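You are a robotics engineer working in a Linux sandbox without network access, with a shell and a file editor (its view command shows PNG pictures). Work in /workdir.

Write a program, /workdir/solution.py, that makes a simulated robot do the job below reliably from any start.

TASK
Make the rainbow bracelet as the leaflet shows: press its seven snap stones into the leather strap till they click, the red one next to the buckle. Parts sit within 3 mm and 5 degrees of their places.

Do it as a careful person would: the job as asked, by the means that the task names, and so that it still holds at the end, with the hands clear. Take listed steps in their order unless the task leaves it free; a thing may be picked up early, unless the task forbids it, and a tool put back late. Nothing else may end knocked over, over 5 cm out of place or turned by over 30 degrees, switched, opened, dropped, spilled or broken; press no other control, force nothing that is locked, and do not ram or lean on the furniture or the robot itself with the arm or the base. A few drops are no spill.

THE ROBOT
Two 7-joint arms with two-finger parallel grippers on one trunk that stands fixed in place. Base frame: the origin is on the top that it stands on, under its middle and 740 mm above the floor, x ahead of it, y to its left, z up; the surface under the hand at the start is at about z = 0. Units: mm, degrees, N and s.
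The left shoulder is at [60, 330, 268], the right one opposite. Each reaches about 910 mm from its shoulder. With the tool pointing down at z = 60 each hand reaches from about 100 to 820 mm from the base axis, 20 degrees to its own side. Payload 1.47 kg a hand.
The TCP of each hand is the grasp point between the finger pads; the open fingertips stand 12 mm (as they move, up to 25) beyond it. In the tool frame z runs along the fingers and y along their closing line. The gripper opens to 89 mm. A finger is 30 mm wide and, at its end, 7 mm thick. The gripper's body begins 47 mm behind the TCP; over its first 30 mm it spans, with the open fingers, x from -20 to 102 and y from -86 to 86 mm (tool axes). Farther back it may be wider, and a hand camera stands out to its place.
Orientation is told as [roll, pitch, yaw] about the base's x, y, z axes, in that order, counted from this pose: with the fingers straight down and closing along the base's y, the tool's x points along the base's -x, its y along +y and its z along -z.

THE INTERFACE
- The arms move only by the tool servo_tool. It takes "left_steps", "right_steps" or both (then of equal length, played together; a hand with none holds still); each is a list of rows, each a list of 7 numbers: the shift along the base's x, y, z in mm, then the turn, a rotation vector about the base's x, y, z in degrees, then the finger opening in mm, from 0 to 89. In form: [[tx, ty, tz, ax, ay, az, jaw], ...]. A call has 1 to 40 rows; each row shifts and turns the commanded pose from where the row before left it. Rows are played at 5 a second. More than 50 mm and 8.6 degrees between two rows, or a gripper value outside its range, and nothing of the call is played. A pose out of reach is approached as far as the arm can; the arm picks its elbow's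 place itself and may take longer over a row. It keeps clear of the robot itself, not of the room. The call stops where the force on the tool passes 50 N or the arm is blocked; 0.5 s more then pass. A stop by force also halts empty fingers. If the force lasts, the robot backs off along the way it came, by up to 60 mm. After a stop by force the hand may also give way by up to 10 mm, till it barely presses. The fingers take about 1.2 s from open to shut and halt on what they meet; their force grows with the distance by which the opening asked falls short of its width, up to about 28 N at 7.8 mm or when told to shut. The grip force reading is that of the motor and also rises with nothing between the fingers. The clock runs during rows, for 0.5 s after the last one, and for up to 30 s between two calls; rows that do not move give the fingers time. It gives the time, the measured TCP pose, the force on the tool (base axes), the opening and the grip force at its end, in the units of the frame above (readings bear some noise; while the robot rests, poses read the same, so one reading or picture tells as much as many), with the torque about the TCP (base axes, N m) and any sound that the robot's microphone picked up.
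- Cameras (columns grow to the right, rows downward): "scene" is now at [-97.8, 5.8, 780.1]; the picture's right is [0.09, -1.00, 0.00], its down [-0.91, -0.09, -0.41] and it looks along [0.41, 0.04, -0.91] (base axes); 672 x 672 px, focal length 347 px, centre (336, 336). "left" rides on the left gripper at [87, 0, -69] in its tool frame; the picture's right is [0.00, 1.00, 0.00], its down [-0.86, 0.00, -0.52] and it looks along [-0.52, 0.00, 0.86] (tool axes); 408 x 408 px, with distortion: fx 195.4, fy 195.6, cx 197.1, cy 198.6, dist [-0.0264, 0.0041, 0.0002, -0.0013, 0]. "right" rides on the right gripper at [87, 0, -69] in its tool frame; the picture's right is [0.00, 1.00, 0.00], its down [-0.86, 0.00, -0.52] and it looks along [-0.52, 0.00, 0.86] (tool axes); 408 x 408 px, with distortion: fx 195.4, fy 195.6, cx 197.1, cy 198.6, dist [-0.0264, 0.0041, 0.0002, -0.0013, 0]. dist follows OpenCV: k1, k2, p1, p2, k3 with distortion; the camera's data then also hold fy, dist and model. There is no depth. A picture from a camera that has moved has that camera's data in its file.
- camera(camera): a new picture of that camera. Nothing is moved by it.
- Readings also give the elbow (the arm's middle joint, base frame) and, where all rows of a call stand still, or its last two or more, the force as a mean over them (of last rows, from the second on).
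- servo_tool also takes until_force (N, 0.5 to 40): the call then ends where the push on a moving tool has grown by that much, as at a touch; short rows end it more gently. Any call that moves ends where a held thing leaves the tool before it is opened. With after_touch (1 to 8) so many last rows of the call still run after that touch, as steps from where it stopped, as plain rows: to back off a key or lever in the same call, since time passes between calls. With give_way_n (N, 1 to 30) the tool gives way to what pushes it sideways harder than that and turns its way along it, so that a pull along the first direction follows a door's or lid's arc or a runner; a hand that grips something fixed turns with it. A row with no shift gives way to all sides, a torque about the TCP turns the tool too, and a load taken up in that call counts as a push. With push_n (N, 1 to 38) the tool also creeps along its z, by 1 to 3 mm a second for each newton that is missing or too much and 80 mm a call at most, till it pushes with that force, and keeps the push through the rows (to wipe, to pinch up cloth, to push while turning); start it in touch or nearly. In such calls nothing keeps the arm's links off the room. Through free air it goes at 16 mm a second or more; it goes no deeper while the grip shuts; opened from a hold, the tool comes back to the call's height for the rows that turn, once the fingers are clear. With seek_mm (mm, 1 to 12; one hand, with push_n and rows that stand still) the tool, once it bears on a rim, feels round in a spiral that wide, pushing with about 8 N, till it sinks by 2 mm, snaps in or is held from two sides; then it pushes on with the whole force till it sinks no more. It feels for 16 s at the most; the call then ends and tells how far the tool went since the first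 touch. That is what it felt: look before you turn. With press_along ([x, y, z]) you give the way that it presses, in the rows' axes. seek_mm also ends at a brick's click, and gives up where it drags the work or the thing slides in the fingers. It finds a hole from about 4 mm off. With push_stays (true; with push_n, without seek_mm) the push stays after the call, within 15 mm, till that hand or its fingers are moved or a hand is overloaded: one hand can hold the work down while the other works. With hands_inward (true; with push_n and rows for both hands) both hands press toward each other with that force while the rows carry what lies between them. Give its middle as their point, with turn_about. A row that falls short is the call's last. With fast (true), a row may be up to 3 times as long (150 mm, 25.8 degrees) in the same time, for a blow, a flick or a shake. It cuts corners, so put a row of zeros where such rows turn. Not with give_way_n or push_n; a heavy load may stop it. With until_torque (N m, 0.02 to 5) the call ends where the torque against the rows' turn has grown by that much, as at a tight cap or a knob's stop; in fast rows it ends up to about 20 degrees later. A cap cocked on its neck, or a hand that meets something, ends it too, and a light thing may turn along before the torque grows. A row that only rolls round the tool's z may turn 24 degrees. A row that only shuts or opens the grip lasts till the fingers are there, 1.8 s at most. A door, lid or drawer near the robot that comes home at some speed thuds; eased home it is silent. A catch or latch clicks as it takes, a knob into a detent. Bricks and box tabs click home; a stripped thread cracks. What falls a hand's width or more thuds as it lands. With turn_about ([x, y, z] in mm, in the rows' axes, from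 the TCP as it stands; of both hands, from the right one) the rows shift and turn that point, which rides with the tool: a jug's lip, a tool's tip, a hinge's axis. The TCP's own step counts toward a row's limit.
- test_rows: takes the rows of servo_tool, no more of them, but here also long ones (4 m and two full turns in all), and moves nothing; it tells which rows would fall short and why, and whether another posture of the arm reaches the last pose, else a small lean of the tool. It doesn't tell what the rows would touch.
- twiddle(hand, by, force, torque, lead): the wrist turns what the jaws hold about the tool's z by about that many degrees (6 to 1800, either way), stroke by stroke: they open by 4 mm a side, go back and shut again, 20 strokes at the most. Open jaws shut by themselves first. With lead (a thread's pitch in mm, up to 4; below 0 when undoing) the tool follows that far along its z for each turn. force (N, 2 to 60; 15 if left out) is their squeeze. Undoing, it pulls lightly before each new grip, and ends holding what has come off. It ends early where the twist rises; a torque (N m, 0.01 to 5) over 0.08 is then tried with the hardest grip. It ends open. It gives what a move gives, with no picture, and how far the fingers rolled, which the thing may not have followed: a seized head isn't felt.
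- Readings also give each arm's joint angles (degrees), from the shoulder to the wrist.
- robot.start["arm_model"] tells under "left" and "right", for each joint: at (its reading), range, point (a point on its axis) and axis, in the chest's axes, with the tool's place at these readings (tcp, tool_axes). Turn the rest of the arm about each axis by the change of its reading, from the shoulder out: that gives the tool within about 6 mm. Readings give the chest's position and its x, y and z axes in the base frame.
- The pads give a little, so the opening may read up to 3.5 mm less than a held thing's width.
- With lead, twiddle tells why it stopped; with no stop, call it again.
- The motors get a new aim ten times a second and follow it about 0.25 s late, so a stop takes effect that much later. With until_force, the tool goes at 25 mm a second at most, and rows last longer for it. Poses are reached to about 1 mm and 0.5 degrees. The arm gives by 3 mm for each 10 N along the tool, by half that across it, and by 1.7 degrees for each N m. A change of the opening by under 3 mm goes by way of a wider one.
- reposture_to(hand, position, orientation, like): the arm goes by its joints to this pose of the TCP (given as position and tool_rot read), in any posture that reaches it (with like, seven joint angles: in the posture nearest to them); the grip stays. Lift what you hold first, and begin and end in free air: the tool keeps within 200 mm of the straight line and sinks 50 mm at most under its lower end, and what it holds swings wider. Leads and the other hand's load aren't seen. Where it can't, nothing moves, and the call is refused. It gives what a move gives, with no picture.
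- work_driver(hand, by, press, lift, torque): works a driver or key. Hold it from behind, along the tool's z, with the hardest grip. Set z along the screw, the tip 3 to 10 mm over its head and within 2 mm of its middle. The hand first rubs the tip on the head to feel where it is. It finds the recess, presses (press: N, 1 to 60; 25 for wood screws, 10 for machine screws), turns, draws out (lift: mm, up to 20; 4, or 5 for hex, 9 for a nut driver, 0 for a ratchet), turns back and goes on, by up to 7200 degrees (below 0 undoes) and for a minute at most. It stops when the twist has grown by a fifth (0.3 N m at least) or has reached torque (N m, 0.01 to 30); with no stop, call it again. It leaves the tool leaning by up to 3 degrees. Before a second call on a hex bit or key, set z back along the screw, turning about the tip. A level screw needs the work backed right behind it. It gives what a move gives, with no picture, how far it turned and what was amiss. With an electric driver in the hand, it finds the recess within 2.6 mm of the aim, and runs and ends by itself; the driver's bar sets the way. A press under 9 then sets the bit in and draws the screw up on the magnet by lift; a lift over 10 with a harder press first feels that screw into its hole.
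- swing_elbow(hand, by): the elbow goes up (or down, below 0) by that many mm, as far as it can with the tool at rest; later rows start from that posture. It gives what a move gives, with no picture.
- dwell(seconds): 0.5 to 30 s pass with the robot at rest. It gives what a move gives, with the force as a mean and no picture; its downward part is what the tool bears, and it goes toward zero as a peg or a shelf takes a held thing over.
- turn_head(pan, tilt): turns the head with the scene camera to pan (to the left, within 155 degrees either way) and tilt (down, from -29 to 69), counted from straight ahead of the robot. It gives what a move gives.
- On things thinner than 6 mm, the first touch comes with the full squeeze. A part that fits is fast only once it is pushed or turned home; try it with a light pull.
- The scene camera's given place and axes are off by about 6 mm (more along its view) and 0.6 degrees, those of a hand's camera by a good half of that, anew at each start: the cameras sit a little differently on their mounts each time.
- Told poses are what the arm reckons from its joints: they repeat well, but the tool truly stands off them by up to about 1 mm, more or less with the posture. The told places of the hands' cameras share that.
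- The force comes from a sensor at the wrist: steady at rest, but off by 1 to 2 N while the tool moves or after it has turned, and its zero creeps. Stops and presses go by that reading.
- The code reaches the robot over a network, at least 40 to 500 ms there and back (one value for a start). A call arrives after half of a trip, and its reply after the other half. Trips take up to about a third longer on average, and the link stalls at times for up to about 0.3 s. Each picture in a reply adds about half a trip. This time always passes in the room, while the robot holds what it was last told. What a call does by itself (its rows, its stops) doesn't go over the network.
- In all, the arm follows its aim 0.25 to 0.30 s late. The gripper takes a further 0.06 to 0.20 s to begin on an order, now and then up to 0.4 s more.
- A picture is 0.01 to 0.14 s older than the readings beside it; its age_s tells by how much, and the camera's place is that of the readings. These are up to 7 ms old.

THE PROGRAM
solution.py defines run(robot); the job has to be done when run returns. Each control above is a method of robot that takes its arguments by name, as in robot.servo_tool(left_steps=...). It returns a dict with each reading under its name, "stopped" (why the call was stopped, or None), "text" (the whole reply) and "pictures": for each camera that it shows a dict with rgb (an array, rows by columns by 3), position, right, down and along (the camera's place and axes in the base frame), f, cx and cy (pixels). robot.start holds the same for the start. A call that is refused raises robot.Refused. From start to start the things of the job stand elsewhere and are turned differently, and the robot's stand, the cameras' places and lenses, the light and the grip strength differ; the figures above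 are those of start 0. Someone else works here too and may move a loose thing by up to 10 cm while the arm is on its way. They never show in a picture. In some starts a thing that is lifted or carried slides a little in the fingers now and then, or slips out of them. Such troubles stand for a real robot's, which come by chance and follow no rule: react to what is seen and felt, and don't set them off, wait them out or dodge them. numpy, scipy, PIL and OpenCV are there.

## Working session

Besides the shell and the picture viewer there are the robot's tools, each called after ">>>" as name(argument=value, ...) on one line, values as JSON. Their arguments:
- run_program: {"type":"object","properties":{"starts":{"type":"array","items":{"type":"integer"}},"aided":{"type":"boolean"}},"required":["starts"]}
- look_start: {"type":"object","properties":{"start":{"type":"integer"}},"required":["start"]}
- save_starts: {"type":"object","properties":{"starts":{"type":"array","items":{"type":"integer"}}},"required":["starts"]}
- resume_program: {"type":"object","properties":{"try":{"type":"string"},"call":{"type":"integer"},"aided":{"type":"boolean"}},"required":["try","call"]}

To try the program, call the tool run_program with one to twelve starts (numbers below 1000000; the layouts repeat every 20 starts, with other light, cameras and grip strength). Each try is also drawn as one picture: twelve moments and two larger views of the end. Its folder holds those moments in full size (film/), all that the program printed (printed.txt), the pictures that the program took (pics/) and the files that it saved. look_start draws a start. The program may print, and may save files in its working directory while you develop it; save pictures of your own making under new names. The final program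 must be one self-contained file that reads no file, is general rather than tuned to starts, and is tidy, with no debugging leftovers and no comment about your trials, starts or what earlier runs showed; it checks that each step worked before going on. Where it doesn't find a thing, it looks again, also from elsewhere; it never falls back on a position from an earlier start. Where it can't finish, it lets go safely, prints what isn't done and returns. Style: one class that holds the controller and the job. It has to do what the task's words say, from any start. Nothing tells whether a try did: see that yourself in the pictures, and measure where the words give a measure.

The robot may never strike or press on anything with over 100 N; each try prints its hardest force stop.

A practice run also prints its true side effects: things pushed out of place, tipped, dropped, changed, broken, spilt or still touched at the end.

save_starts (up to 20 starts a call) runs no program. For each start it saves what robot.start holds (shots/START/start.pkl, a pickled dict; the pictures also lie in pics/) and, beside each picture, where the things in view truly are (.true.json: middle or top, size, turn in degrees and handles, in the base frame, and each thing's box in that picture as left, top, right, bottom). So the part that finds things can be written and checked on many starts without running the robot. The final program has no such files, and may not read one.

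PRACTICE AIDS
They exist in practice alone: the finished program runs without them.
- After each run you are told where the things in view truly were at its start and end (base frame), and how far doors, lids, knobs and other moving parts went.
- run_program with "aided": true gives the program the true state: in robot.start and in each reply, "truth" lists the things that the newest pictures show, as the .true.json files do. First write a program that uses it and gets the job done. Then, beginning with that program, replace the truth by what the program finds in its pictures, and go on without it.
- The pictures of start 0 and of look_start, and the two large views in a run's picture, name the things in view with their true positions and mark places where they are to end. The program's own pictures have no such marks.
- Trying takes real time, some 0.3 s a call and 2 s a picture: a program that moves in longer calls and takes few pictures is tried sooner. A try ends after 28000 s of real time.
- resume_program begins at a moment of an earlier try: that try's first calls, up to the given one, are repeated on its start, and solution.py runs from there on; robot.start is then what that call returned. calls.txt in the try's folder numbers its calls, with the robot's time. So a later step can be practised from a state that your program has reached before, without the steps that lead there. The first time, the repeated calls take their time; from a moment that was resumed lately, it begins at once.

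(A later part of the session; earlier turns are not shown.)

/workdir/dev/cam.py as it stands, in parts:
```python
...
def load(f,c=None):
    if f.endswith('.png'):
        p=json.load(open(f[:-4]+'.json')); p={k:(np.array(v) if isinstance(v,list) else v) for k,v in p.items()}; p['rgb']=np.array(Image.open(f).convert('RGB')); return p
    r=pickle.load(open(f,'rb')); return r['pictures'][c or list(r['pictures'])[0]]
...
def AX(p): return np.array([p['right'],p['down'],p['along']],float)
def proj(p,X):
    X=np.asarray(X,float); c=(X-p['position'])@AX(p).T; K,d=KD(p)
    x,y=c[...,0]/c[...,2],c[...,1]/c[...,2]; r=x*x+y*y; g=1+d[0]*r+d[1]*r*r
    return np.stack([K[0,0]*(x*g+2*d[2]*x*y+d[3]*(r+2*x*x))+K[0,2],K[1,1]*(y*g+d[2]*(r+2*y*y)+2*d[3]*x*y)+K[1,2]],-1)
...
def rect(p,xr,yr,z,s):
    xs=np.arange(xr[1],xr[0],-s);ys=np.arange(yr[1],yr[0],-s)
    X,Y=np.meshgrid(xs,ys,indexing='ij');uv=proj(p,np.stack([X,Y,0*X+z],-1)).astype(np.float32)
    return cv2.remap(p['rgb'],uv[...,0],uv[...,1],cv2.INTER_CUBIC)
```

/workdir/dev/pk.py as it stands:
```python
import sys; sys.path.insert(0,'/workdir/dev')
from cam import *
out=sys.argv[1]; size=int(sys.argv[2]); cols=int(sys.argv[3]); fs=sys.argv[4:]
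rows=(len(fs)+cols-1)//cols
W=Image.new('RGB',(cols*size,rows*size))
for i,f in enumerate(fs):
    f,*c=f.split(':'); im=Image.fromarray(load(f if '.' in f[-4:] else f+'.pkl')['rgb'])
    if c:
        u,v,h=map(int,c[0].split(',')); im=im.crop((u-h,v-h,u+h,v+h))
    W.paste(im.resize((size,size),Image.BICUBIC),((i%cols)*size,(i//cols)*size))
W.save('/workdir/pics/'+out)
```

View /workdir/pics/a.png

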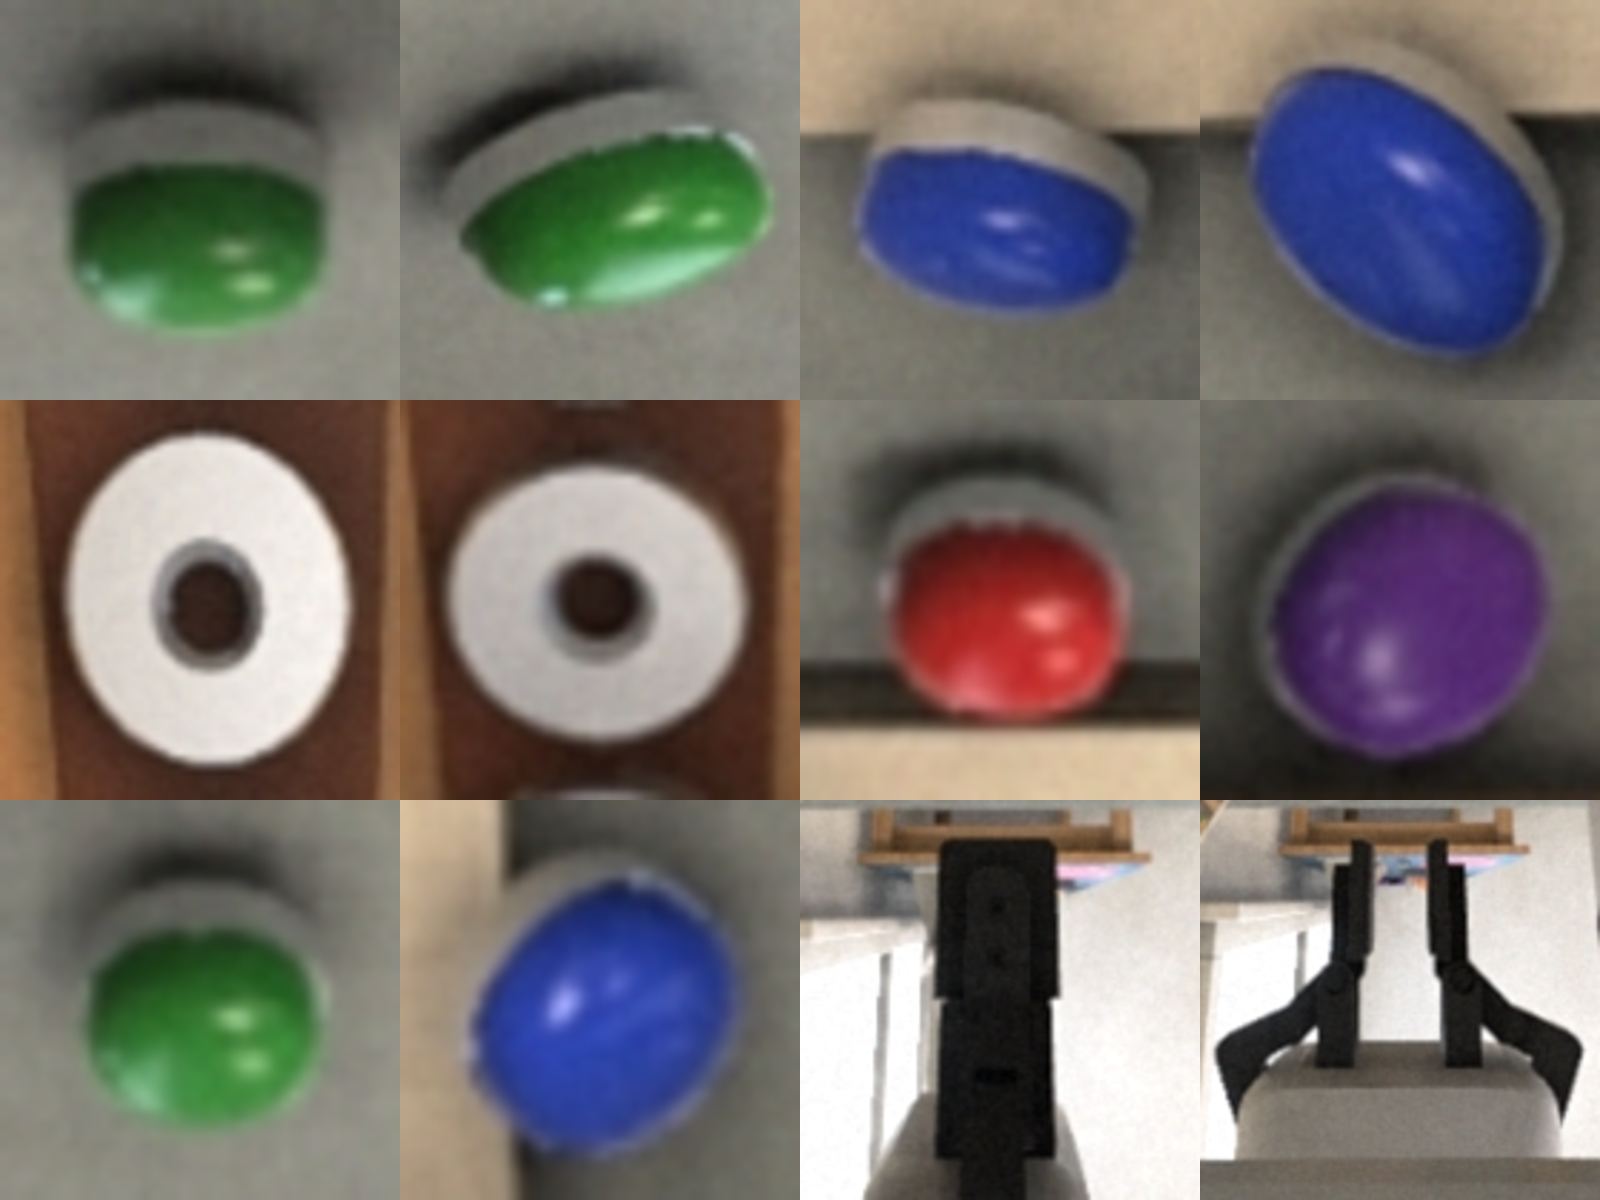

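```bash
cd /workdir/dev; cat > t.py <<'EOF'
from cam import *
from scipy.ndimage import map_coordinates, gaussian_filter1d
from scipy.optimize import least_squares
from scipy.spatial.transform import Rotation as Rot
d='/workdir/runs/004_start0/'
P=[load(d+n+'.pkl') for n in('a1','a2','a3','a4')]
ims=[rect(p,(130,210),(-70,250),20,0.25) for p in P]
Image.fromarray(np.vstack(ims)).save('../pics/a.png')
obs=[]
for i,p in enumerate(P):
    g=p['rgb'].min(2).astype(float)
    for k in range(7):
        c=np.array([170,90+(3-k)*26,20.])
        for it in range(4):
            a=np.linspace(0,2*np.pi,48,endpoint=False); r=np.arange(6.5,15.5,.1) if it<2 else np.arange(9,13,.1)
            pts=c+np.stack([np.cos(a)[:,None]*r,np.sin(a)[:,None]*r,0*a[:,None]*r],-1)
            uv=proj(p,pts); v=map_coordinates(g,[uv[...,1],uv[...,0]],order=3)
            j=gaussian_filter1d(v,2,axis=1,order=1).argmin(1); e=pts[np.arange(48),j]
            s=least_squares(lambda q:np.hypot(*(e[:,:2]-q[:2]).T)-q[2],[c[0],c[1],11],loss='cauchy',f_scale=.3)
            c[:2]=s.x[:2]
        ok=uv.min()>0 and uv.max()<407
        print(i,k,np.round(s.x,2),np.round(np.median(abs(s.fun)),2),ok)
        if ok: obs.append((i,k,proj(p,c)))
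def cor(p,q):
    A=AX(p); p=dict(p); p['position']=p['position']+q[:3]@A; A=Rot.from_rotvec(q[3:6],degrees=True).as_matrix()@A
    p['right'],p['down'],p['along']=A; return p
def res(q):
    o=[]
    for i,k,uv in obs:
        X=np.array([q[6],q[7],q[8]])+(3-k)*q[9]*np.array([np.sin(q[10]),np.cos(q[10]),0])
        o+=list(proj(cor(P[i],q),X)-uv)
    return np.r_[np.array(o)/.3,q[:3]/3,q[3:6]/.4]
s=least_squares(res,[0]*6+[170,90,20,26,0]);print(np.round(s.x,3),np.std(s.fun)*.3,np.sqrt(np.diag(np.linalg.inv(s.jac.T@s.jac))).round(2))
EOF
python3 t.py
```

```text
0 0 [177.02 166.47  10.52] 0.08 True
0 1 [176.98 140.96  10.56] 0.13 True
0 2 [177.06 115.4   10.59] 0.09 True
0 3 [177.08  89.75  10.53] 0.06 True
0 4 [177.06  64.03  10.51] 0.07 True
0 5 [177.11  38.27  10.52] 0.07 True
0 6 [170.66  13.76  11.42] 1.01 False
1 0 [177.3  167.97  10.59] 0.09 True
1 1 [177.32 142.26  10.62] 0.04 True
1 2 [177.27 116.35  10.66] 0.06 True
1 3 [177.37  90.41  10.61] 0.09 True
1 4 [177.38  64.38  10.6 ] 0.02 True
1 5 [171.89  37.2   10.76] 0.74 True
1 6 [170.03  13.71   9.48] 0.26 False
2 0 [173.73 170.3   10.52] 0.09 True
2 1 [173.72 144.43  10.55] 0.06 True
2 2 [173.68 118.56  10.57] 0.07 True
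2 3 [173.64  92.65  10.57] 0.07 True
2 4 [173.61  66.77  10.62] 0.09 True
2 5 [173.59  40.7   10.58] 0.1 True
2 6 [173.55  14.74  10.55] 0.06 True
3 0 [172.17 166.91  10.61] 0.08 True
3 1 [172.19 140.9   10.63] 0.06 True
3 2 [172.26 115.14  10.7 ] 0.09 True
3 3 [172.26  89.37  10.71] 0.12 True
3 4 [172.23  63.64  10.69] 0.09 True
3 5 [172.22  37.96  10.7 ] 0.1 True
3 6 [172.19  12.32  10.7 ] 0.1 True
[-5.32000e-01  5.01000e-01  1.38000e+00  2.46000e-01 -1.09700e+00
 -2.71000e-01  1.74136e+02  9.02470e+01  2.27390e+01  2.52580e+01
  8.00000e-03] 1.236452849244335 [0.37 1.51 2.52 0.11 0.15 0.23 0.12 0.12 2.95 0.12 0.  ]
```

View /workdir/pics/a.png

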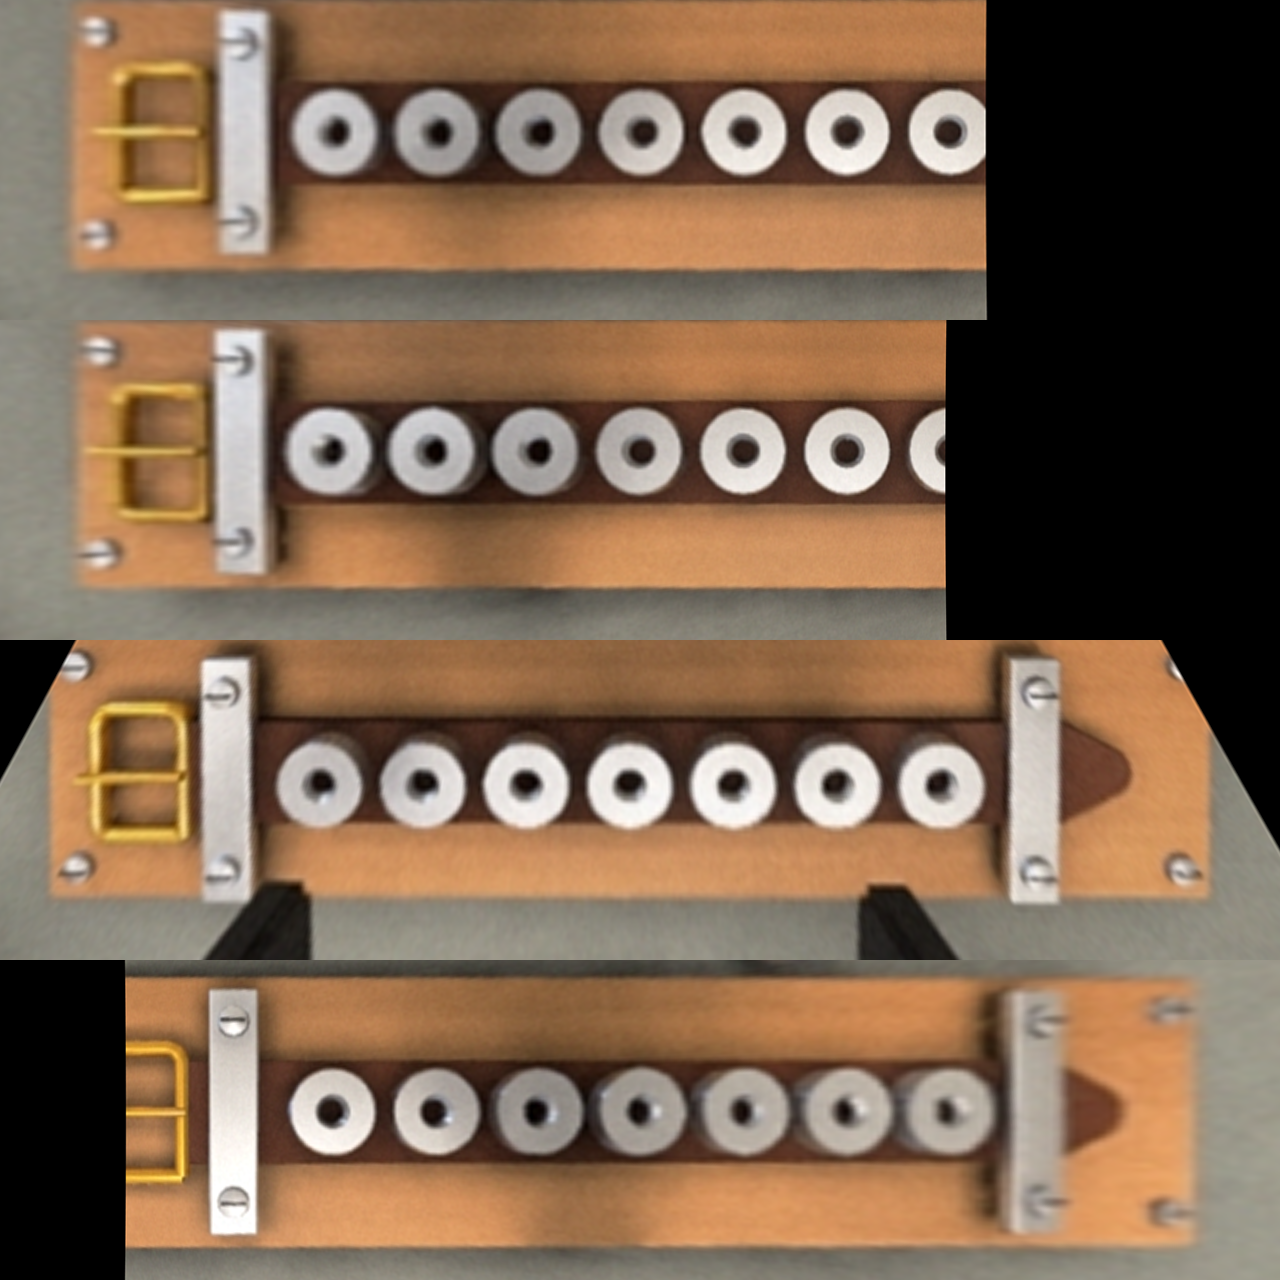

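```bash
cd /workdir/dev; sed -i 's/c=np.array(\[170,/c=np.array([175,/' t.py; python3 t.py | tail -3
cd /workdir; cat > dev/base.py <<'EOF'
import numpy as np, pickle, cv2
from scipy.spatial.transform import Rotation as Rot
R0=np.diag([-1.,1,-1])
def RPY(r): return Rot.from_euler('xyz',r,degrees=True).as_matrix()@R0
class B:
    def __init__(s,robot):
        s.r=robot; s.st=dict(robot.start); s.jaw={h:min(89,s.st[h+'_finger_gap']) for h in('left','right')}; s.n=0
        s.cmd={h:s.pose(h) for h in s.jaw}; s.keys=set(robot.start)
    def upd(s,r):
        s.st.update(r); return r
    def pose(s,h): return np.array(s.st[h+'_position'],float),RPY(s.st[h+'_tool_rot'])
    def rows(s,h,p,rpy=None,jaw=None,step=40,ang=8):
        p0,Ra=s.cmd[h]; Rb=Ra if rpy is None else RPY(rpy)
        rv=Rot.from_matrix(Rb@Ra.T).as_rotvec(degrees=True); d=np.array(p)-p0
        n=int(max(1,np.ceil(np.linalg.norm(d)/step),np.ceil(np.linalg.norm(rv)/ang)))
        if jaw is not None: s.jaw[h]=jaw
        return [[*map(float,d/n),*map(float,rv/n),float(s.jaw[h])]]*n
    def go(s,h,p,rpy=None,jaw=None,step=40,ang=8,**k):
        return s.servo(h,s.rows(h,p,rpy,jaw,step,ang),**k)
    def servo(s,h,rows,**k):
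        s.jaw[h]=rows[-1][6]
        r=s.upd(s.r.servo_tool(**{h+'_steps':rows},**k))
        p,R=s.cmd[h]
        for w in rows: p=p+w[:3]; R=Rot.from_rotvec(w[3:6],degrees=True).as_matrix()@R
        s.cmd[h]=(p,R)
        if r['stopped'] or 'push_n' in k: s.cmd[h]=(np.r_[p[:2],s.pose(h)[0][2]] if 'seek_mm' not in k else s.pose(h)[0],R)
        s.show(h,r,'cmd %s %s'%(np.round(p,1),k)); return r
    def show(s,h,r,t=''):
        print(t,'t',r.get('clock'),'p',r[h+'_position'],r[h+'_tool_rot'],'F',r[h+'_force'],'gap',r[h+'_finger_gap'],r[h+'_grip_force'],r['stopped'] or '',{k:v for k,v in r.items() if k not in s.keys and 'allow' not in k} or '')
    def pic(s,c,name,thing=None):
        r=s.r.camera(camera=c); s.upd(r)
        pickle.dump(dict(s.st),open(f'{name}.pkl','wb'))
        for t in r.get('truth',[]) if thing else []:
            if t['name'].startswith(thing): print('   TRUE',name,t['name'],t['centre'],t['tilt'])
        return r['pictures'][c]
EOF
cat dev/base.py > solution.py; cat >> solution.py <<'EOF'
def run(robot):
    b=B(robot); L='left'
    b.go('right',[300,-330,300],[0,0,-20])
    b.go(L,[280,200,250],[0,0,90])
    def pick(n,p,yaw,z=0):
        b.go(L,[*p,80],[0,0,yaw],jaw=32); b.pic(L,n+'0',n)
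        b.go(L,[*p,29.5+z],step=15); b.pic(L,n+'1',n)
        b.servo(L,[[0,0,0,0,0,0,0]]); b.pic(L,n+'2',n)
        b.go(L,[*p,80],step=15)
    def over(n,p):
        b.go(L,[*p,80],[0,0,90]); b.go(L,[*p,60],step=10); b.pic(L,n+'3',n)
    def leave(n):
        b.pic(L,n+'5',n)
        b.servo(L,[[0,0,0,0,0,0,30]]); b.servo(L,[[0,0,10,0,0,0,30]]*3); b.pic(L,n+'6',n)
    n='yellow'; pick(n,[243,92],135); over(n,[175,165])
    b.servo(L,[[0,0,-1,0,0,0,0]]*20,until_force=3); b.pic(L,n+'4',n)
    for i in range(12):
        r=b.servo(L,[[0,0,-1,0,0,0,0]])
        if 'click' in r['text']: print(r['text']); break
    leave(n)
    n='green'; pick(n,[259,319],90); over(n,[176.5,140])
    b.servo(L,[[0,0,-1,0,0,0,0]]*20,until_force=3); b.pic(L,n+'4',n)
    for i in range(12):
        r=b.servo(L,[[0,0,-1,0,0,0,0]])
        if 'click' in r['text']: break
    leave(n)
    n='teal'; pick(n,[345,-10],90,5); over(n,[175,112])
    b.servo(L,[[0,0,-1,0,0,0,0]]*20,until_force=3); b.pic(L,n+'4',n)
    r=b.servo(L,[[0,0,0,0,0,0,0]]*5,push_n=25,seek_mm=5); print(r['text'])
    leave(n)
EOF
```

```text
[ 3.02100e+00  1.50200e+00  2.98000e-01  3.16000e-01  2.58000e-01
 -3.90000e-02  1.74496e+02  9.05690e+01  2.51730e+01  2.49920e+01
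  2.00000e-03] 0.0784772345422421 [0.37 1.51 2.52 0.11 0.15 0.23 0.11 0.11 2.95 0.12 0.  ]
```

>>> run_program(starts=[0], aided=true)

```text
start 0: the program ran to its end; ended at 97 s after 75 calls; force stops 0; side effects: none; picture: runs/005_start0/film.png
truly, at the start (base frame, mm): red snap stone middle [291.0, -59.0, 8.0], turned -24.0 degrees; orange snap stone middle [391.0, 86.0, 8.0], turned 98.0 degrees; yellow snap stone middle [243.0, 92.0, 8.0], turned 73.0 degrees; green snap stone middle [259.0, 319.0, 8.0], turned -37.0 degrees; teal snap stone middle [345.0, -10.0, 12.0], turned -90.0 degrees; blue snap stone middle [323.0, 226.0, 9.0], turned 145.0 degrees; purple snap stone middle [226.0, 38.0, 8.0], turned 127.0 degrees; leaflet middle [519.0, 90.0, 133.0], turned -90.0 degrees; white snap stone middle [345.0, 140.0, 12.0], turned -90.0 degrees; pink snap stone middle [295.0, 140.0, 12.0], turned -90.0 degrees; black snap stone middle [345.0, 40.0, 12.0], turned -90.0 degrees; snap display pad middle [320.0, 90.0, 4.0], turned -90.0 degrees; letter l punch middle [343.0, -318.0, 16.0], turned 90.0 degrees; letter k punch middle [287.0, -318.0, 16.0], turned -90.0 degrees; star punch middle [343.0, -369.0, 16.0], turned -96.0 degrees; letter v punch middle [287.0, -369.0, 16.0], turned 90.0 degrees
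truly, at the end (base frame, mm): red snap stone middle [291.0, -59.0, 8.0], turned -24.0 degrees; orange snap stone middle [391.0, 86.0, 8.0], turned 98.0 degrees; yellow snap stone middle [175.0, 165.0, 27.0], turned 31.0 degrees; green snap stone middle [253.0, 270.0, 8.0], turned -46.0 degrees; teal snap stone middle [175.0, 115.0, 26.0], turned -90.0 degrees; blue snap stone middle [323.0, 226.0, 9.0], turned 145.0 degrees; purple snap stone middle [226.0, 38.0, 8.0], turned 127.0 degrees; pink snap stone middle [295.0, 140.0, 12.0], turned -90.0 degrees; snap display pad middle [320.0, 90.0, 4.0], turned -90.0 degrees; white snap stone middle [345.0, 140.0, 12.0], turned -90.0 degrees; black snap stone middle [345.0, 40.0, 12.0], turned -90.0 degrees; letter k punch middle [287.0, -318.0, 16.0], turned -90.0 degrees; letter v punch middle [287.0, -369.0, 16.0], turned 90.0 degrees; letter l punch middle [343.0, -318.0, 16.0], turned 90.0 degrees; star punch middle [343.0, -369.0, 16.0], turned -96.0 degrees; heart punch middle [287.0, -420.0, 16.0], turned -86.0 degrees

cmd [175. 112.  40.] {'until_force': 3} t 87.3 p [174.7, 110.7, 51.3] [0.1, 0.1, 90.0] F [0.2, -0.3, 1.1] gap 20.0 27.8 stopped in row 11 (left hand): the force on the tool changed by as much as was asked; the commanded pose now lies on the row's line, as far along as the tool got {'stopped in row 11 (left hand)': "the force on the tool changed by as much as was asked; the commanded pose now lies on the row's line, as far along as the tool got"}
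   TRUE teal4 teal snap stone [175.0, 111.0, 29.0] 1
cmd [175.  112.   51.3] {'push_n': 25, 'seek_mm': 5} t 93.2 p [174.6, 115.1, 47.7] [-0.5, 0.1, 90.2] F [0.1, -0.4, 0.9] gap 20.0 27.6 stopped in row 5 (left hand): it sank and bears again, or is held from two sides; the commanded pose is now the measured one {'left_mean force': [-0.11, 1.09, 8.95], 'right_mean force': [-0.04, -0.38, 0.03], 'the left tool went since the first touch': [-0.3, 4.6, -3.4], 'heard': 'snap', 'stopped in row 5 (left hand)': 'it sank and bears again, or is held from two sides; the commanded pose is now the measured one'}
clock: 93.2
left_position: [174.6, 115.1, 47.7]
left_tool_rot: [-0.5, 0.1, 90.2]
left_force: [0.1, -0.4, 0.9]
left_mean force: [-0.11, 1.09, 8.95]
left_torque: [0.01, -0.01, -0.01]
left_finger_gap: 20.0
left_grip_force: 27.6
left_joint angles: [107.0, -34.2, -58.2, 171.0, -49.5, 39.6, 5.8]
left_elbow: [144.0, 453.0, 526.1]
right_position: [299.9, -330.5, 300.1]
right_tool_rot: [0.0, -0.2, -19.9]
right_force: [0.1, -0.7, 0.1]
right_mean force: [-0.04, -0.38, 0.03]
right_torque: [0.1, 0.02, -0.01]
right_finger_gap: 88.8
right_grip_force: 0.0
right_joint angles: [24.8, -51.2, -16.1, 143.5, -12.6, 86.5, -144.8]
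right_elbow: [-111.8, -426.1, 491.0]
left joints allow a turn about the tool's z of: [200.0, -220.0]
the left tool went since the first touch: [-0.3, 4.6, -3.4]
chest position: [0.1, 0.0, 268.2]
chest axes: [[1.0, 0.0, 0.0], [0.0, 1.0, 0.0], [0.0, 0.0, 1.0]]
head pan, tilt: [5.4, 65.5]
heard: snap
stopped in row 5 (left hand): it sank and bears again, or is held from two sides; the commanded pose is now the measured one
   TRUE teal5 teal snap stone [175.0, 115.0, 26.0] 0
cmd [174.6 115.1  47.7] {} t 95.1 p [174.6, 115.1, 47.6] [-0.5, 0.1, 90.2] F [0.0, -0.4, 0.3] gap 29.6 0.0  {'left_mean force': [0.01, -0.28, 0.32], 'right_mean force': [0.09, -0.48, 0.15]}
cmd [174.6 115.1  77.7] {} t 96.5 p [174.4, 115.6, 77.9] [-0.6, 0.1, 90.2] F [0.5, -0.2, 0.3] gap 29.6 0.1  
   TRUE teal6 teal snap stone [175.0, 115.0, 26.0] 0
```

```bash
cd /workdir/runs/005_start0; cat printed.txt | grep -v -E "^(right_|chest|head|left_)" | cut -c1-330
```

```text
cmd [ 300. -330.  300.] {} t 2.2 p [299.9, -330.6, 300.1] [0.1, -0.2, -19.9] F [0.2, -0.1, 0.2] gap 88.8 0.1  
cmd [280. 200. 250.] {} t 5.5 p [279.0, 199.0, 251.3] [0.1, 0.0, 90.2] F [0.2, 0.1, 0.0] gap 88.8 0.0  
cmd [243.  92.  80.] {} t 7.7 p [241.9, 91.5, 81.2] [0.1, 0.2, 135.1] F [0.1, 0.1, 0.4] gap 31.4 0.0  
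   TRUE yellow0 yellow snap stone [243.0, 92.0, 8.0] 0
cmd [243.   92.   29.5] {} t 9.7 p [242.3, 91.6, 30.9] [0.1, -0.1, 135.1] F [-0.3, 0.2, 0.3] gap 31.4 0.1  
   TRUE yellow1 yellow snap stone [243.0, 92.0, 8.0] 0
cmd [243.   92.   29.5] {} t 11.8 p [242.2, 91.7, 31.1] [0.1, 0.0, 135.1] F [-0.1, 0.3, 0.3] gap 20.0 28.3  {'left_mean force': [-0.2, 0.34, 0.29], 'right_mean force': [0.15, -0.25, -0.16]}
   TRUE yellow2 yellow snap stone [242.0, 92.0, 8.0] 2
cmd [243.  92.  80.] {} t 13.8 p [242.2, 91.8, 81.6] [0.1, 0.0, 135.1] F [0.0, 0.4, -0.1] gap 20.0 27.3  
cmd [175. 165.  80.] {} t 15.9 p [173.9, 164.7, 80.6] [-0.1, -0.2, 89.8] F [0.1, 0.0, -0.1] gap 20.0 28.2  
cmd [175. 165.  60.] {} t 17.1 p [174.6, 164.7, 61.1] [-0.1, -0.1, 90.0] F [0.1, 0.2, 0.1] gap 20.0 27.5  
   TRUE yellow3 yellow snap stone [175.0, 165.0, 38.0] 2
cmd [175. 165.  40.] {'until_force': 3} t 21.2 p [174.7, 165.1, 48.8] [0.0, -0.2, 89.9] F [1.7, 1.5, -1.8] gap 20.0 27.4 stopped in row 14 (left hand): the force on the tool changed by as much as was asked; the commanded pose now lies on the row's line, as far along as the tool got {'heard': 'snap', 'stopped in row 14 (left hand
   TRUE yellow4 yellow snap stone [175.0, 165.0, 26.0] 2
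cmd [175.  165.   47.8] {} t 22.8 p [174.8, 165.2, 48.8] [0.1, -0.1, 89.9] F [1.3, 1.3, -0.1] gap 20.0 28.0  
cmd [175.  165.   46.8] {} t 23.9 p [174.8, 165.1, 48.8] [-0.1, -0.3, 90.0] F [2.8, 6.3, 4.3] gap 19.6 28.2  
cmd [175.  165.   45.8] {} t 24.9 p [174.9, 165.1, 48.7] [0.1, -0.2, 90.0] F [-1.7, 3.3, 7.4] gap 20.0 28.1  
cmd [175.  165.   44.8] {} t 25.9 p [174.8, 165.1, 48.7] [-0.1, -0.2, 90.0] F [0.0, 6.0, 10.2] gap 19.6 27.8  
cmd [175.  165.   43.8] {} t 26.9 p [174.8, 165.1, 48.6] [-0.1, -0.2, 90.0] F [-1.3, 7.2, 13.6] gap 19.6 28.0  
cmd [175.  165.   42.8] {} t 28.0 p [174.9, 165.1, 48.6] [0.0, -0.2, 90.1] F [-1.8, 8.2, 16.4] gap 20.0 27.7  
cmd [175.  165.   41.8] {} t 29.0 p [174.9, 165.1, 48.5] [0.0, -0.3, 90.1] F [-2.6, 9.8, 19.9] gap 20.0 27.9  
cmd [175.  165.   40.8] {} t 30.1 p [174.9, 165.0, 48.5] [0.0, -0.3, 90.1] F [-3.9, 10.9, 23.9] gap 20.0 27.9  
cmd [175.  165.   39.8] {} t 31.1 p [174.9, 165.0, 48.5] [0.0, -0.4, 90.1] F [-4.6, 12.0, 27.1] gap 20.0 27.9  
cmd [175.  165.   38.8] {} t 32.2 p [175.0, 165.0, 48.4] [0.1, -0.3, 90.0] F [-5.8, 12.8, 30.9] gap 19.6 28.2  
cmd [175.  165.   37.8] {} t 33.2 p [174.9, 164.3, 47.3] [0.0, -0.1, 90.0] F [-5.7, 11.1, 28.7] gap 19.6 28.1  
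cmd [175.  165.   36.8] {} t 34.2 p [174.8, 164.0, 46.3] [0.1, -0.2, 90.1] F [-5.6, 12.4, 30.7] gap 19.6 28.3  
   TRUE yellow5 yellow snap stone [175.0, 165.0, 26.0] 0
cmd [175.  165.   36.8] {} t 37.0 p [175.1, 163.9, 47.2] [0.1, -0.2, 90.1] F [-0.1, 0.3, 0.1] gap 29.6 0.1  {'left_mean force': [0.0, 0.24, 0.6], 'right_mean force': [0.19, -0.28, 0.06], 'heard': 'pop'}
cmd [175.  165.   66.8] {} t 38.4 p [173.8, 165.2, 68.3] [0.0, -0.1, 90.1] F [0.0, 0.3, 0.2] gap 29.6 0.1  
   TRUE yellow6 yellow snap stone [175.0, 165.0, 27.0] 0
cmd [259. 319.  80.] {} t 40.6 p [257.8, 319.4, 80.3] [0.3, 0.2, 90.0] F [-0.1, 0.0, 0.1] gap 31.4 0.0  
   TRUE green0 green snap stone [253.0, 270.0, 7.0] 1
cmd [259.  319.   29.5] {} t 42.7 p [258.3, 318.6, 29.9] [0.3, 0.0, 90.0] F [0.3, 0.1, 0.2] gap 31.4 0.0  
   TRUE green1 green snap stone [253.0, 270.0, 8.0] 0
cmd [259.  319.   29.5] {} t 44.7 p [258.2, 318.5, 30.0] [0.2, 0.0, 90.0] F [0.3, 0.1, 0.1] gap 0.0 22.6  {'left_mean force': [0.16, 0.13, 0.04], 'right_mean force': [0.46, -0.44, 0.04]}
   TRUE green2 green snap stone [253.0, 270.0, 8.0] 0
cmd [259. 319.  80.] {} t 46.8 p [258.4, 318.8, 80.9] [0.1, 0.0, 90.0] F [-0.1, 0.4, 0.2] gap 0.0 23.2  
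cmd [176.5 140.   80. ] {} t 48.6 p [175.2, 139.7, 80.2] [0.1, -0.4, 90.0] F [-0.1, 0.4, 0.1] gap 0.0 22.2  
cmd [176.5 140.   60. ] {} t 49.9 p [176.0, 140.2, 60.6] [0.2, -0.1, 90.0] F [0.1, 0.4, 0.1] gap 0.0 22.6  
   TRUE green3 green snap stone [253.0, 270.0, 8.0] 0
cmd [176.5 140.   40. ] {'until_force': 3} t 54.5 p [176.1, 139.4, 45.8] [0.2, -0.1, 90.0] F [0.1, 0.6, 1.0] gap 0.0 22.5 stopped in row 17 (left hand): the force on the tool changed by as much as was asked; the commanded pose now lies on the row's line, as far along as the tool got {'stopped in row 17 (left hand)': "the force o
   TRUE green4 green snap stone [253.0, 270.0, 8.0] 0
cmd [176.5 140.   44.8] {} t 56.0 p [176.1, 139.2, 45.8] [0.2, 0.0, 90.0] F [-0.6, 1.5, 4.0] gap 0.0 22.7  
cmd [176.5 140.   43.8] {} t 57.0 p [176.1, 139.2, 45.8] [0.2, -0.1, 90.0] F [-1.6, 3.0, 7.7] gap 0.0 22.7  
cmd [176.5 140.   42.8] {} t 58.0 p [176.1, 139.2, 45.8] [0.2, -0.1, 90.0] F [-2.3, 4.3, 11.3] gap 0.0 22.3  
cmd [176.5 140.   41.8] {} t 59.1 p [176.1, 139.2, 45.8] [0.2, -0.1, 90.0] F [-3.2, 5.7, 14.9] gap 0.0 22.7  
cmd [176.5 140.   40.8] {} t 60.1 p [176.1, 139.2, 45.8] [0.2, -0.1, 90.0] F [-4.0, 7.1, 18.6] gap 0.0 22.5  
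cmd [176.5 140.   39.8] {} t 61.1 p [176.1, 139.2, 45.8] [0.2, -0.1, 90.0] F [-4.8, 8.4, 22.1] gap 0.0 23.0  
cmd [176.5 140.   38.8] {} t 62.2 p [176.1, 139.2, 45.8] [0.3, -0.1, 90.0] F [-5.6, 9.7, 25.7] gap 0.0 23.1  
cmd [176.5 140.   37.8] {} t 63.3 p [176.1, 139.2, 45.8] [0.3, -0.1, 90.0] F [-6.5, 10.9, 29.2] gap 0.0 22.6  
cmd [176.5 140.   36.8] {} t 64.3 p [176.2, 139.2, 45.7] [0.3, -0.1, 90.0] F [-7.4, 12.3, 33.0] gap 0.0 22.3  
cmd [176.5 140.   35.8] {} t 65.3 p [176.2, 139.2, 45.7] [0.3, -0.1, 90.0] F [-8.3, 13.5, 36.6] gap 0.0 22.8  
cmd [176.5 140.   34.8] {} t 66.4 p [176.2, 139.2, 45.7] [0.3, -0.1, 90.0] F [-9.1, 14.8, 40.4] gap 0.0 22.9  
cmd [176.5 140.   33.8] {} t 67.4 p [176.2, 139.2, 45.7] [0.3, -0.1, 90.0] F [-10.2, 16.0, 43.8] gap 0.0 22.9  
   TRUE green5 green snap stone [253.0, 270.0, 8.0] 0
cmd [176.5 140.   33.8] {} t 70.2 p [176.3, 139.1, 45.7] [0.4, -0.2, 90.0] F [-0.3, 0.1, 0.0] gap 30.0 0.0  {'left_mean force': [-0.74, 0.13, 0.95], 'right_mean force': [0.0, -0.42, -0.11]}
cmd [176.5 140.   63.8] {} t 71.6 p [176.0, 139.7, 63.7] [0.0, 0.2, 90.0] F [0.3, -0.1, 0.3] gap 30.0 0.1  
   TRUE green6 green snap stone [253.0, 270.0, 8.0] 0
cmd [345. -10.  80.] {} t 74.3 p [344.8, -11.0, 80.2] [0.2, 0.0, 90.0] F [-0.3, -0.3, 0.4] gap 31.4 0.0  
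   TRUE teal0 teal snap stone [345.0, -10.0, 12.0] 0
cmd [345.  -10.   34.5] {} t 76.3 p [344.3, -10.1, 34.1] [0.1, 0.0, 90.0] F [0.0, -0.2, 0.3] gap 31.4 0.1  
   TRUE teal1 teal snap stone [345.0, -10.0, 12.0] 0
cmd [345.  -10.   34.5] {} t 78.4 p [344.3, -10.0, 34.5] [0.1, 0.1, 90.0] F [0.0, 0.2, 0.5] gap 20.0 27.6  {'left_mean force': [-0.08, 0.12, 0.43], 'right_mean force': [0.42, -0.1, 0.01]}
   TRUE teal2 teal snap stone [344.0, -10.0, 12.0] 1
cmd [345. -10.  80.] {} t 80.4 p [344.5, -9.9, 79.7] [0.1, 0.1, 90.0] F [-0.4, -0.2, 0.1] gap 20.0 21.7  
cmd [175. 112.  80.] {} t 82.4 p [175.1, 111.8, 80.0] [0.0, 0.0, 90.0] F [-0.4, -0.1, -0.4] gap 20.0 28.0  
cmd [175. 112.  60.] {} t 83.9 p [174.7, 111.5, 60.3] [0.1, 0.0, 90.0] F [-0.5, 0.0, -0.3] gap 20.0 28.1  
   TRUE teal3 teal snap stone [174.0, 112.0, 38.0] 1
cmd [175. 112.  40.] {'until_force': 3} t 87.3 p [174.7, 110.7, 51.3] [0.1, 0.1, 90.0] F [0.2, -0.3, 1.1] gap 20.0 27.8 stopped in row 11 (left hand): the force on the tool changed by as much as was asked; the commanded pose now lies on the row's line, as far along as the tool got {'stopped in row 11 (left hand)': "the force on 
   TRUE teal4 teal snap stone [175.0, 111.0, 29.0] 1
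cmd [175.  112.   51.3] {'push_n': 25, 'seek_mm': 5} t 93.2 p [174.6, 115.1, 47.7] [-0.5, 0.1, 90.2] F [0.1, -0.4, 0.9] gap 20.0 27.6 stopped in row 5 (left hand): it sank and bears again, or is held from two sides; the commanded pose is now the measured one {'left_mean force': [-0.11, 1.09, 8.95], 'right_mean force': [-0.04, -0
clock: 93.2
left joints allow a turn about the tool's z of: [200.0, -220.0]
the left tool went since the first touch: [-0.3, 4.6, -3.4]
heard: snap
stopped in row 5 (left hand): it sank and bears again, or is held from two sides; the commanded pose is now the measured one
   TRUE teal5 teal snap stone [175.0, 115.0, 26.0] 0
cmd [174.6 115.1  47.7] {} t 95.1 p [174.6, 115.1, 47.6] [-0.5, 0.1, 90.2] F [0.0, -0.4, 0.3] gap 29.6 0.0  {'left_mean force': [0.01, -0.28, 0.32], 'right_mean force': [0.09, -0.48, 0.15]}
cmd [174.6 115.1  77.7] {} t 96.5 p [174.4, 115.6, 77.9] [-0.6, 0.1, 90.2] F [0.5, -0.2, 0.3] gap 29.6 0.1  
   TRUE teal6 teal snap stone [175.0, 115.0, 26.0] 0
```

```bash
cd /workdir/runs/005_start0; python3 /workdir/dev/pk.py a.png 300 5 yellow0:197,195,40 yellow1:197,235,40 yellow2:197,235,40 yellow3:197,235,40 yellow4:197,235,40 teal2:197,235,40 teal3:197,235,40 teal4:197,235,40 teal5:197,235,40 teal6:197,225,40
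cd /workdir; cat dev/base.py > solution.py; cat >> solution.py <<'EOF'
import re
def run(robot):
    b=B(robot); L='left'
    b.go('right',[300,-330,330],[0,0,-20])
    b.go(L,[250,150,330],[0,0,90])
    b.go(L,[170,100,200],[0,0,180])
    b.go(L,[130,60,200],[0,0,260]); b.pic(L,'m1')
    b.go(L,[130,80,160],[0,-30,240]); b.pic(L,'m2')
    b.go(L,[160,20,140],[0,-30,180]); b.pic(L,'m3')
    b.go(L,[150,-60,140],[0,-30,130]); b.pic(L,'m4')
    def test(h,yaw,pitch=0,roll=0):
        out=[]
        b.go(h,[180,40 if h==L else -40,130],[roll,pitch,yaw],jaw=28)
        for x,y in [(75,115),(75,90),(75,65),(75,40),(75,15),(75,-10),(75,-35),(125,0),(125,165 if h==L else -135)]:
            p0=b.cmd[h][0]
            t=robot.test_rows(**{h+'_steps':[[0,float(y-p0[1]),-70,0,0,0,28],[float(x-p0[0]),0,0,0,0,0,28],[0,0,-14,0,0,0,28]]})['text']
            m=re.findall(r'short by ([\d.]+)',t)
            out.append('ok' if not m else m[-1]+('B' if 'body' in t else '?'+t))
        print('TEST',h,yaw,pitch,roll,out)
    for a in [(90,),(90,20),(90,-20),(90,0,20),(90,0,-20),(120,),(150,),(180,),(210,),(240,),(270,)]: test(L,*a)
    b.go(L,[200,150,300],[0,0,180]); b.go(L,[250,400,330],[0,0,90])
    b.go('right',[200,-100,250],[0,0,-90])
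    for a in [(-90,),(-135,),(-180,),(-225,),(-270,)]: test('right',*a)
EOF
```

```text
(no output)
```

View /workdir/pics/a.png

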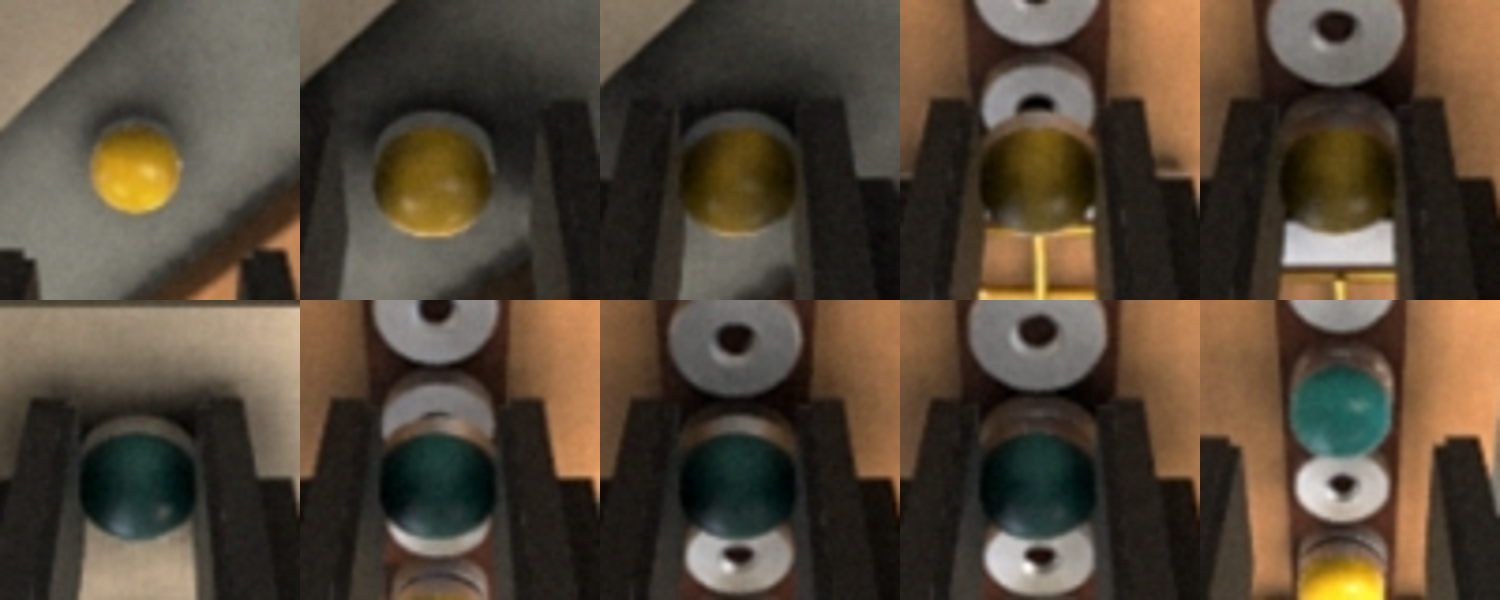

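>>> run_program(starts=[3], aided=true)

```text
start 3: the program ran to its end; ended at 78 s after 174 calls; force stops 0; side effects: none; picture: runs/006_start3/film.png
truly, at the start (base frame, mm): red snap stone middle [195.0, -60.0, 12.0], turned -90.0 degrees; orange snap stone middle [293.0, -20.0, 8.0], turned 157.0 degrees; yellow snap stone middle [132.0, 99.0, 8.0], turned -141.0 degrees; green snap stone middle [264.0, 226.0, 8.0], turned 8.0 degrees; teal snap stone middle [245.0, -60.0, 12.0], turned -90.0 degrees; blue snap stone middle [126.0, 151.0, 8.0], turned -39.0 degrees; purple snap stone middle [140.0, -82.0, 8.0], turned 11.0 degrees; leaflet middle [421.0, 21.0, 133.0], turned -90.0 degrees; white snap stone middle [245.0, 90.0, 12.0], turned -90.0 degrees; black snap stone middle [245.0, -10.0, 12.0], turned -90.0 degrees; letter l punch middle [243.0, -368.0, 16.0], turned 90.0 degrees; pink snap stone middle [195.0, 90.0, 12.0], turned -90.0 degrees; snap display pad middle [220.0, 40.0, 4.0], turned -90.0 degrees; star punch middle [243.0, -419.0, 16.0], turned -96.0 degrees; letter k punch middle [187.0, -368.0, 16.0], turned -90.0 degrees; leaflet middle [419.0, -560.0, 133.0], turned -90.0 degrees
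truly, at the end (base frame, mm): red snap stone middle [195.0, -60.0, 12.0], turned -90.0 degrees; orange snap stone middle [293.0, -20.0, 8.0], turned 157.0 degrees; yellow snap stone middle [132.0, 99.0, 8.0], turned -141.0 degrees; green snap stone middle [264.0, 226.0, 8.0], turned 8.0 degrees; teal snap stone middle [245.0, -60.0, 12.0], turned -90.0 degrees; blue snap stone middle [126.0, 151.0, 8.0], turned -39.0 degrees; purple snap stone middle [140.0, -82.0, 8.0], turned 11.0 degrees; black snap stone middle [245.0, -10.0, 12.0], turned -90.0 degrees; snap display pad middle [220.0, 40.0, 4.0], turned -90.0 degrees; pink snap stone middle [195.0, 90.0, 12.0], turned -90.0 degrees; white snap stone middle [245.0, 90.0, 12.0], turned -90.0 degrees; leaflet middle [421.0, 21.0, 133.0], turned -90.0 degrees; type tray middle [215.0, -470.0, 6.0], turned -90.0 degrees
] F [-0.2, 1.4, 1.2] gap 28.0 0.0  
TEST left 120 0 0 ['ok', 'ok', 'ok', '6.0B', '7.0B', '6.0B', 'ok', 'ok', '3.0B']
cmd [180.  40. 130.] {} t 38.7 p [179.9, 40.8, 130.2] [0.1, -0.2, 150.0] F [-0.4, 1.5, 1.9] gap 28.0 0.0  
TEST left 150 0 0 ['ok', 'ok', 'ok', 'ok', '14.0B', 'ok', 'ok', 'ok', '3.0B']
cmd [180.  40. 130.] {} t 41.7 p [179.6, 41.1, 130.5] [0.1, -0.1, -179.7] F [-0.7, 1.7, 1.6] gap 28.0 0.0  
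TEST left 180 0 0 ['ok', 'ok', 'ok', 'ok', 'ok', 'ok', 'ok', 'ok', '3.0B']
cmd [180.  40. 130.] {} t 44.7 p [180.0, 40.5, 130.5] [0.2, 0.0, -150.0] F [-0.4, 1.3, 1.9] gap 28.0 0.2  
TEST left 210 0 0 ['ok', 'ok', 'ok', 'ok', 'ok', '14.0B', 'ok', 'ok', '3.0B']
cmd [180.  40. 130.] {} t 47.7 p [179.5, 40.6, 130.3] [0.3, 0.0, -120.1] F [-0.6, 1.3, 1.0] gap 28.0 0.1  
TEST left 240 0 0 ['ok', 'ok', 'ok', 'ok', '4.0B', '7.0B', '7.0B', 'ok', '3.0B']
cmd [180.  40. 130.] {} t 50.7 p [179.8, 40.9, 130.6] [0.2, 0.0, -89.7] F [0.2, 1.1, 1.5] gap 28.0 0.0  
TEST left 270 0 0 ['ok', 'ok', 'ok', 'ok', '12.0B', '12.0B', '7.0B', 'ok', '32.0?left hand would fall short: row 2, 3 (row 2: joint 4, 7 at its end (1 is at the shoulder); short by 32.0 mm and 0.0 degrees; another posture of the arm reaches the last pose)']
cmd [200. 150. 300.] {} t 55.3 p [200.0, 151.6, 300.9] [0.1, 0.1, 179.9] F [-0.5, 1.3, 1.6] gap 28.0 0.0  
cmd [250. 400. 330.] {} t 58.4 p [250.4, 400.7, 330.6] [0.3, 0.1, 90.0] F [-0.7, 1.0, 1.4] gap 28.0 0.1  
cmd [ 200. -100.  250.] {} t 60.9 p [199.9, -99.6, 249.1] [0.0, -0.1, -90.0] F [0.1, -0.6, 0.3] gap 88.8 0.1  
cmd [180. -40. 130.] {} t 62.4 p [179.7, -40.0, 129.4] [-0.3, -0.4, -90.1] F [-0.3, -0.6, 0.5] gap 28.0 0.1  
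TEST right -90 0 0 ['ok', 'ok', 'ok', 'ok', '12.0B', '12.0B', '12.0B', 'ok', 'ok']
cmd [180. -40. 130.] {} t 65.8 p [180.1, -39.6, 129.6] [-0.1, 0.0, -135.1] F [0.1, -0.4, -0.2] gap 28.0 0.0  
TEST right -135 0 0 ['ok', 'ok', 'ok', 'ok', '12.0B', '6.0B', '10.0B', 'ok', 'ok']
cmd [180. -40. 130.] {} t 69.2 p [180.4, -39.7, 130.0] [-0.1, -0.1, 179.9] F [-0.2, -0.2, 0.1] gap 28.0 0.0  
TEST right -180 0 0 ['ok', 'ok', 'ok', 'ok', 'ok', 'ok', 'ok', 'ok', 'ok']
cmd [180. -40. 130.] {} t 72.6 p [179.6, -39.7, 129.9] [-0.1, -0.2, 134.7] F [-0.2, -0.3, 0.1] gap 28.0 0.0  
TEST right -225 0 0 ['ok', 'ok', 'ok', '11.0B', '4.0B', '4.0B', 'ok', 'ok', 'ok']
cmd [180. -40. 130.] {} t 75.9 p [179.7, -40.0, 130.1] [-0.1, -0.1, 89.8] F [-0.8, 0.0, 0.4] gap 28.0 0.0  
TEST right -270 0 0 ['ok', 'ok', 'ok', 'ok', '12.0B', '12.0B', '11.0B', 'ok', 'ok']
```

```bash
cd /workdir/runs/006_start3; grep TEST printed.txt | cut -c1-400; python3 /workdir/dev/pk.py b.png 612 2 m1 m2 m3 m4
```

```text
TEST left 90 0 0 ['ok', 'ok', 'ok', 'ok', '12.0B', '12.0B', '7.0B', 'ok', '3.0B']
TEST left 90 20 0 ['16.0B', '82.0B', 'ok', 'ok', '7.0B', '13.0B', '13.0B', 'ok', '69.0B']
TEST left 90 -20 0 ['ok', 'ok', 'ok', '13.0B', '13.0B', '12.0B', '12.0B', 'ok', 'ok']
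TEST left 90 0 20 ['ok', 'ok', 'ok', '9.0B', '7.0B', '7.0B', '4.0B', 'ok', 'ok']
TEST left 90 0 -20 ['ok', 'ok', 'ok', '15.0B', '35.0B', '39.0B', '20.0B', 'ok', '19.0B']
TEST left 120 0 0 ['ok', 'ok', 'ok', '6.0B', '7.0B', '6.0B', 'ok', 'ok', '3.0B']
TEST left 150 0 0 ['ok', 'ok', 'ok', 'ok', '14.0B', 'ok', 'ok', 'ok', '3.0B']
TEST left 180 0 0 ['ok', 'ok', 'ok', 'ok', 'ok', 'ok', 'ok', 'ok', '3.0B']
TEST left 210 0 0 ['ok', 'ok', 'ok', 'ok', 'ok', '14.0B', 'ok', 'ok', '3.0B']
TEST left 240 0 0 ['ok', 'ok', 'ok', 'ok', '4.0B', '7.0B', '7.0B', 'ok', '3.0B']
TEST left 270 0 0 ['ok', 'ok', 'ok', 'ok', '12.0B', '12.0B', '7.0B', 'ok', '32.0?left hand would fall short: row 2, 3 (row 2: joint 4, 7 at its end (1 is at the shoulder); short by 32.0 mm and 0.0 degrees; another posture of the arm reaches the last pose)']
TEST right -90 0 0 ['ok', 'ok', 'ok', 'ok', '12.0B', '12.0B', '12.0B', 'ok', 'ok']
TEST right -135 0 0 ['ok', 'ok', 'ok', 'ok', '12.0B', '6.0B', '10.0B', 'ok', 'ok']
TEST right -180 0 0 ['ok', 'ok', 'ok', 'ok', 'ok', 'ok', 'ok', 'ok', 'ok']
TEST right -225 0 0 ['ok', 'ok', 'ok', '11.0B', '4.0B', '4.0B', 'ok', 'ok', 'ok']
TEST right -270 0 0 ['ok', 'ok', 'ok', 'ok', '12.0B', '12.0B', '11.0B', 'ok', 'ok']
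```

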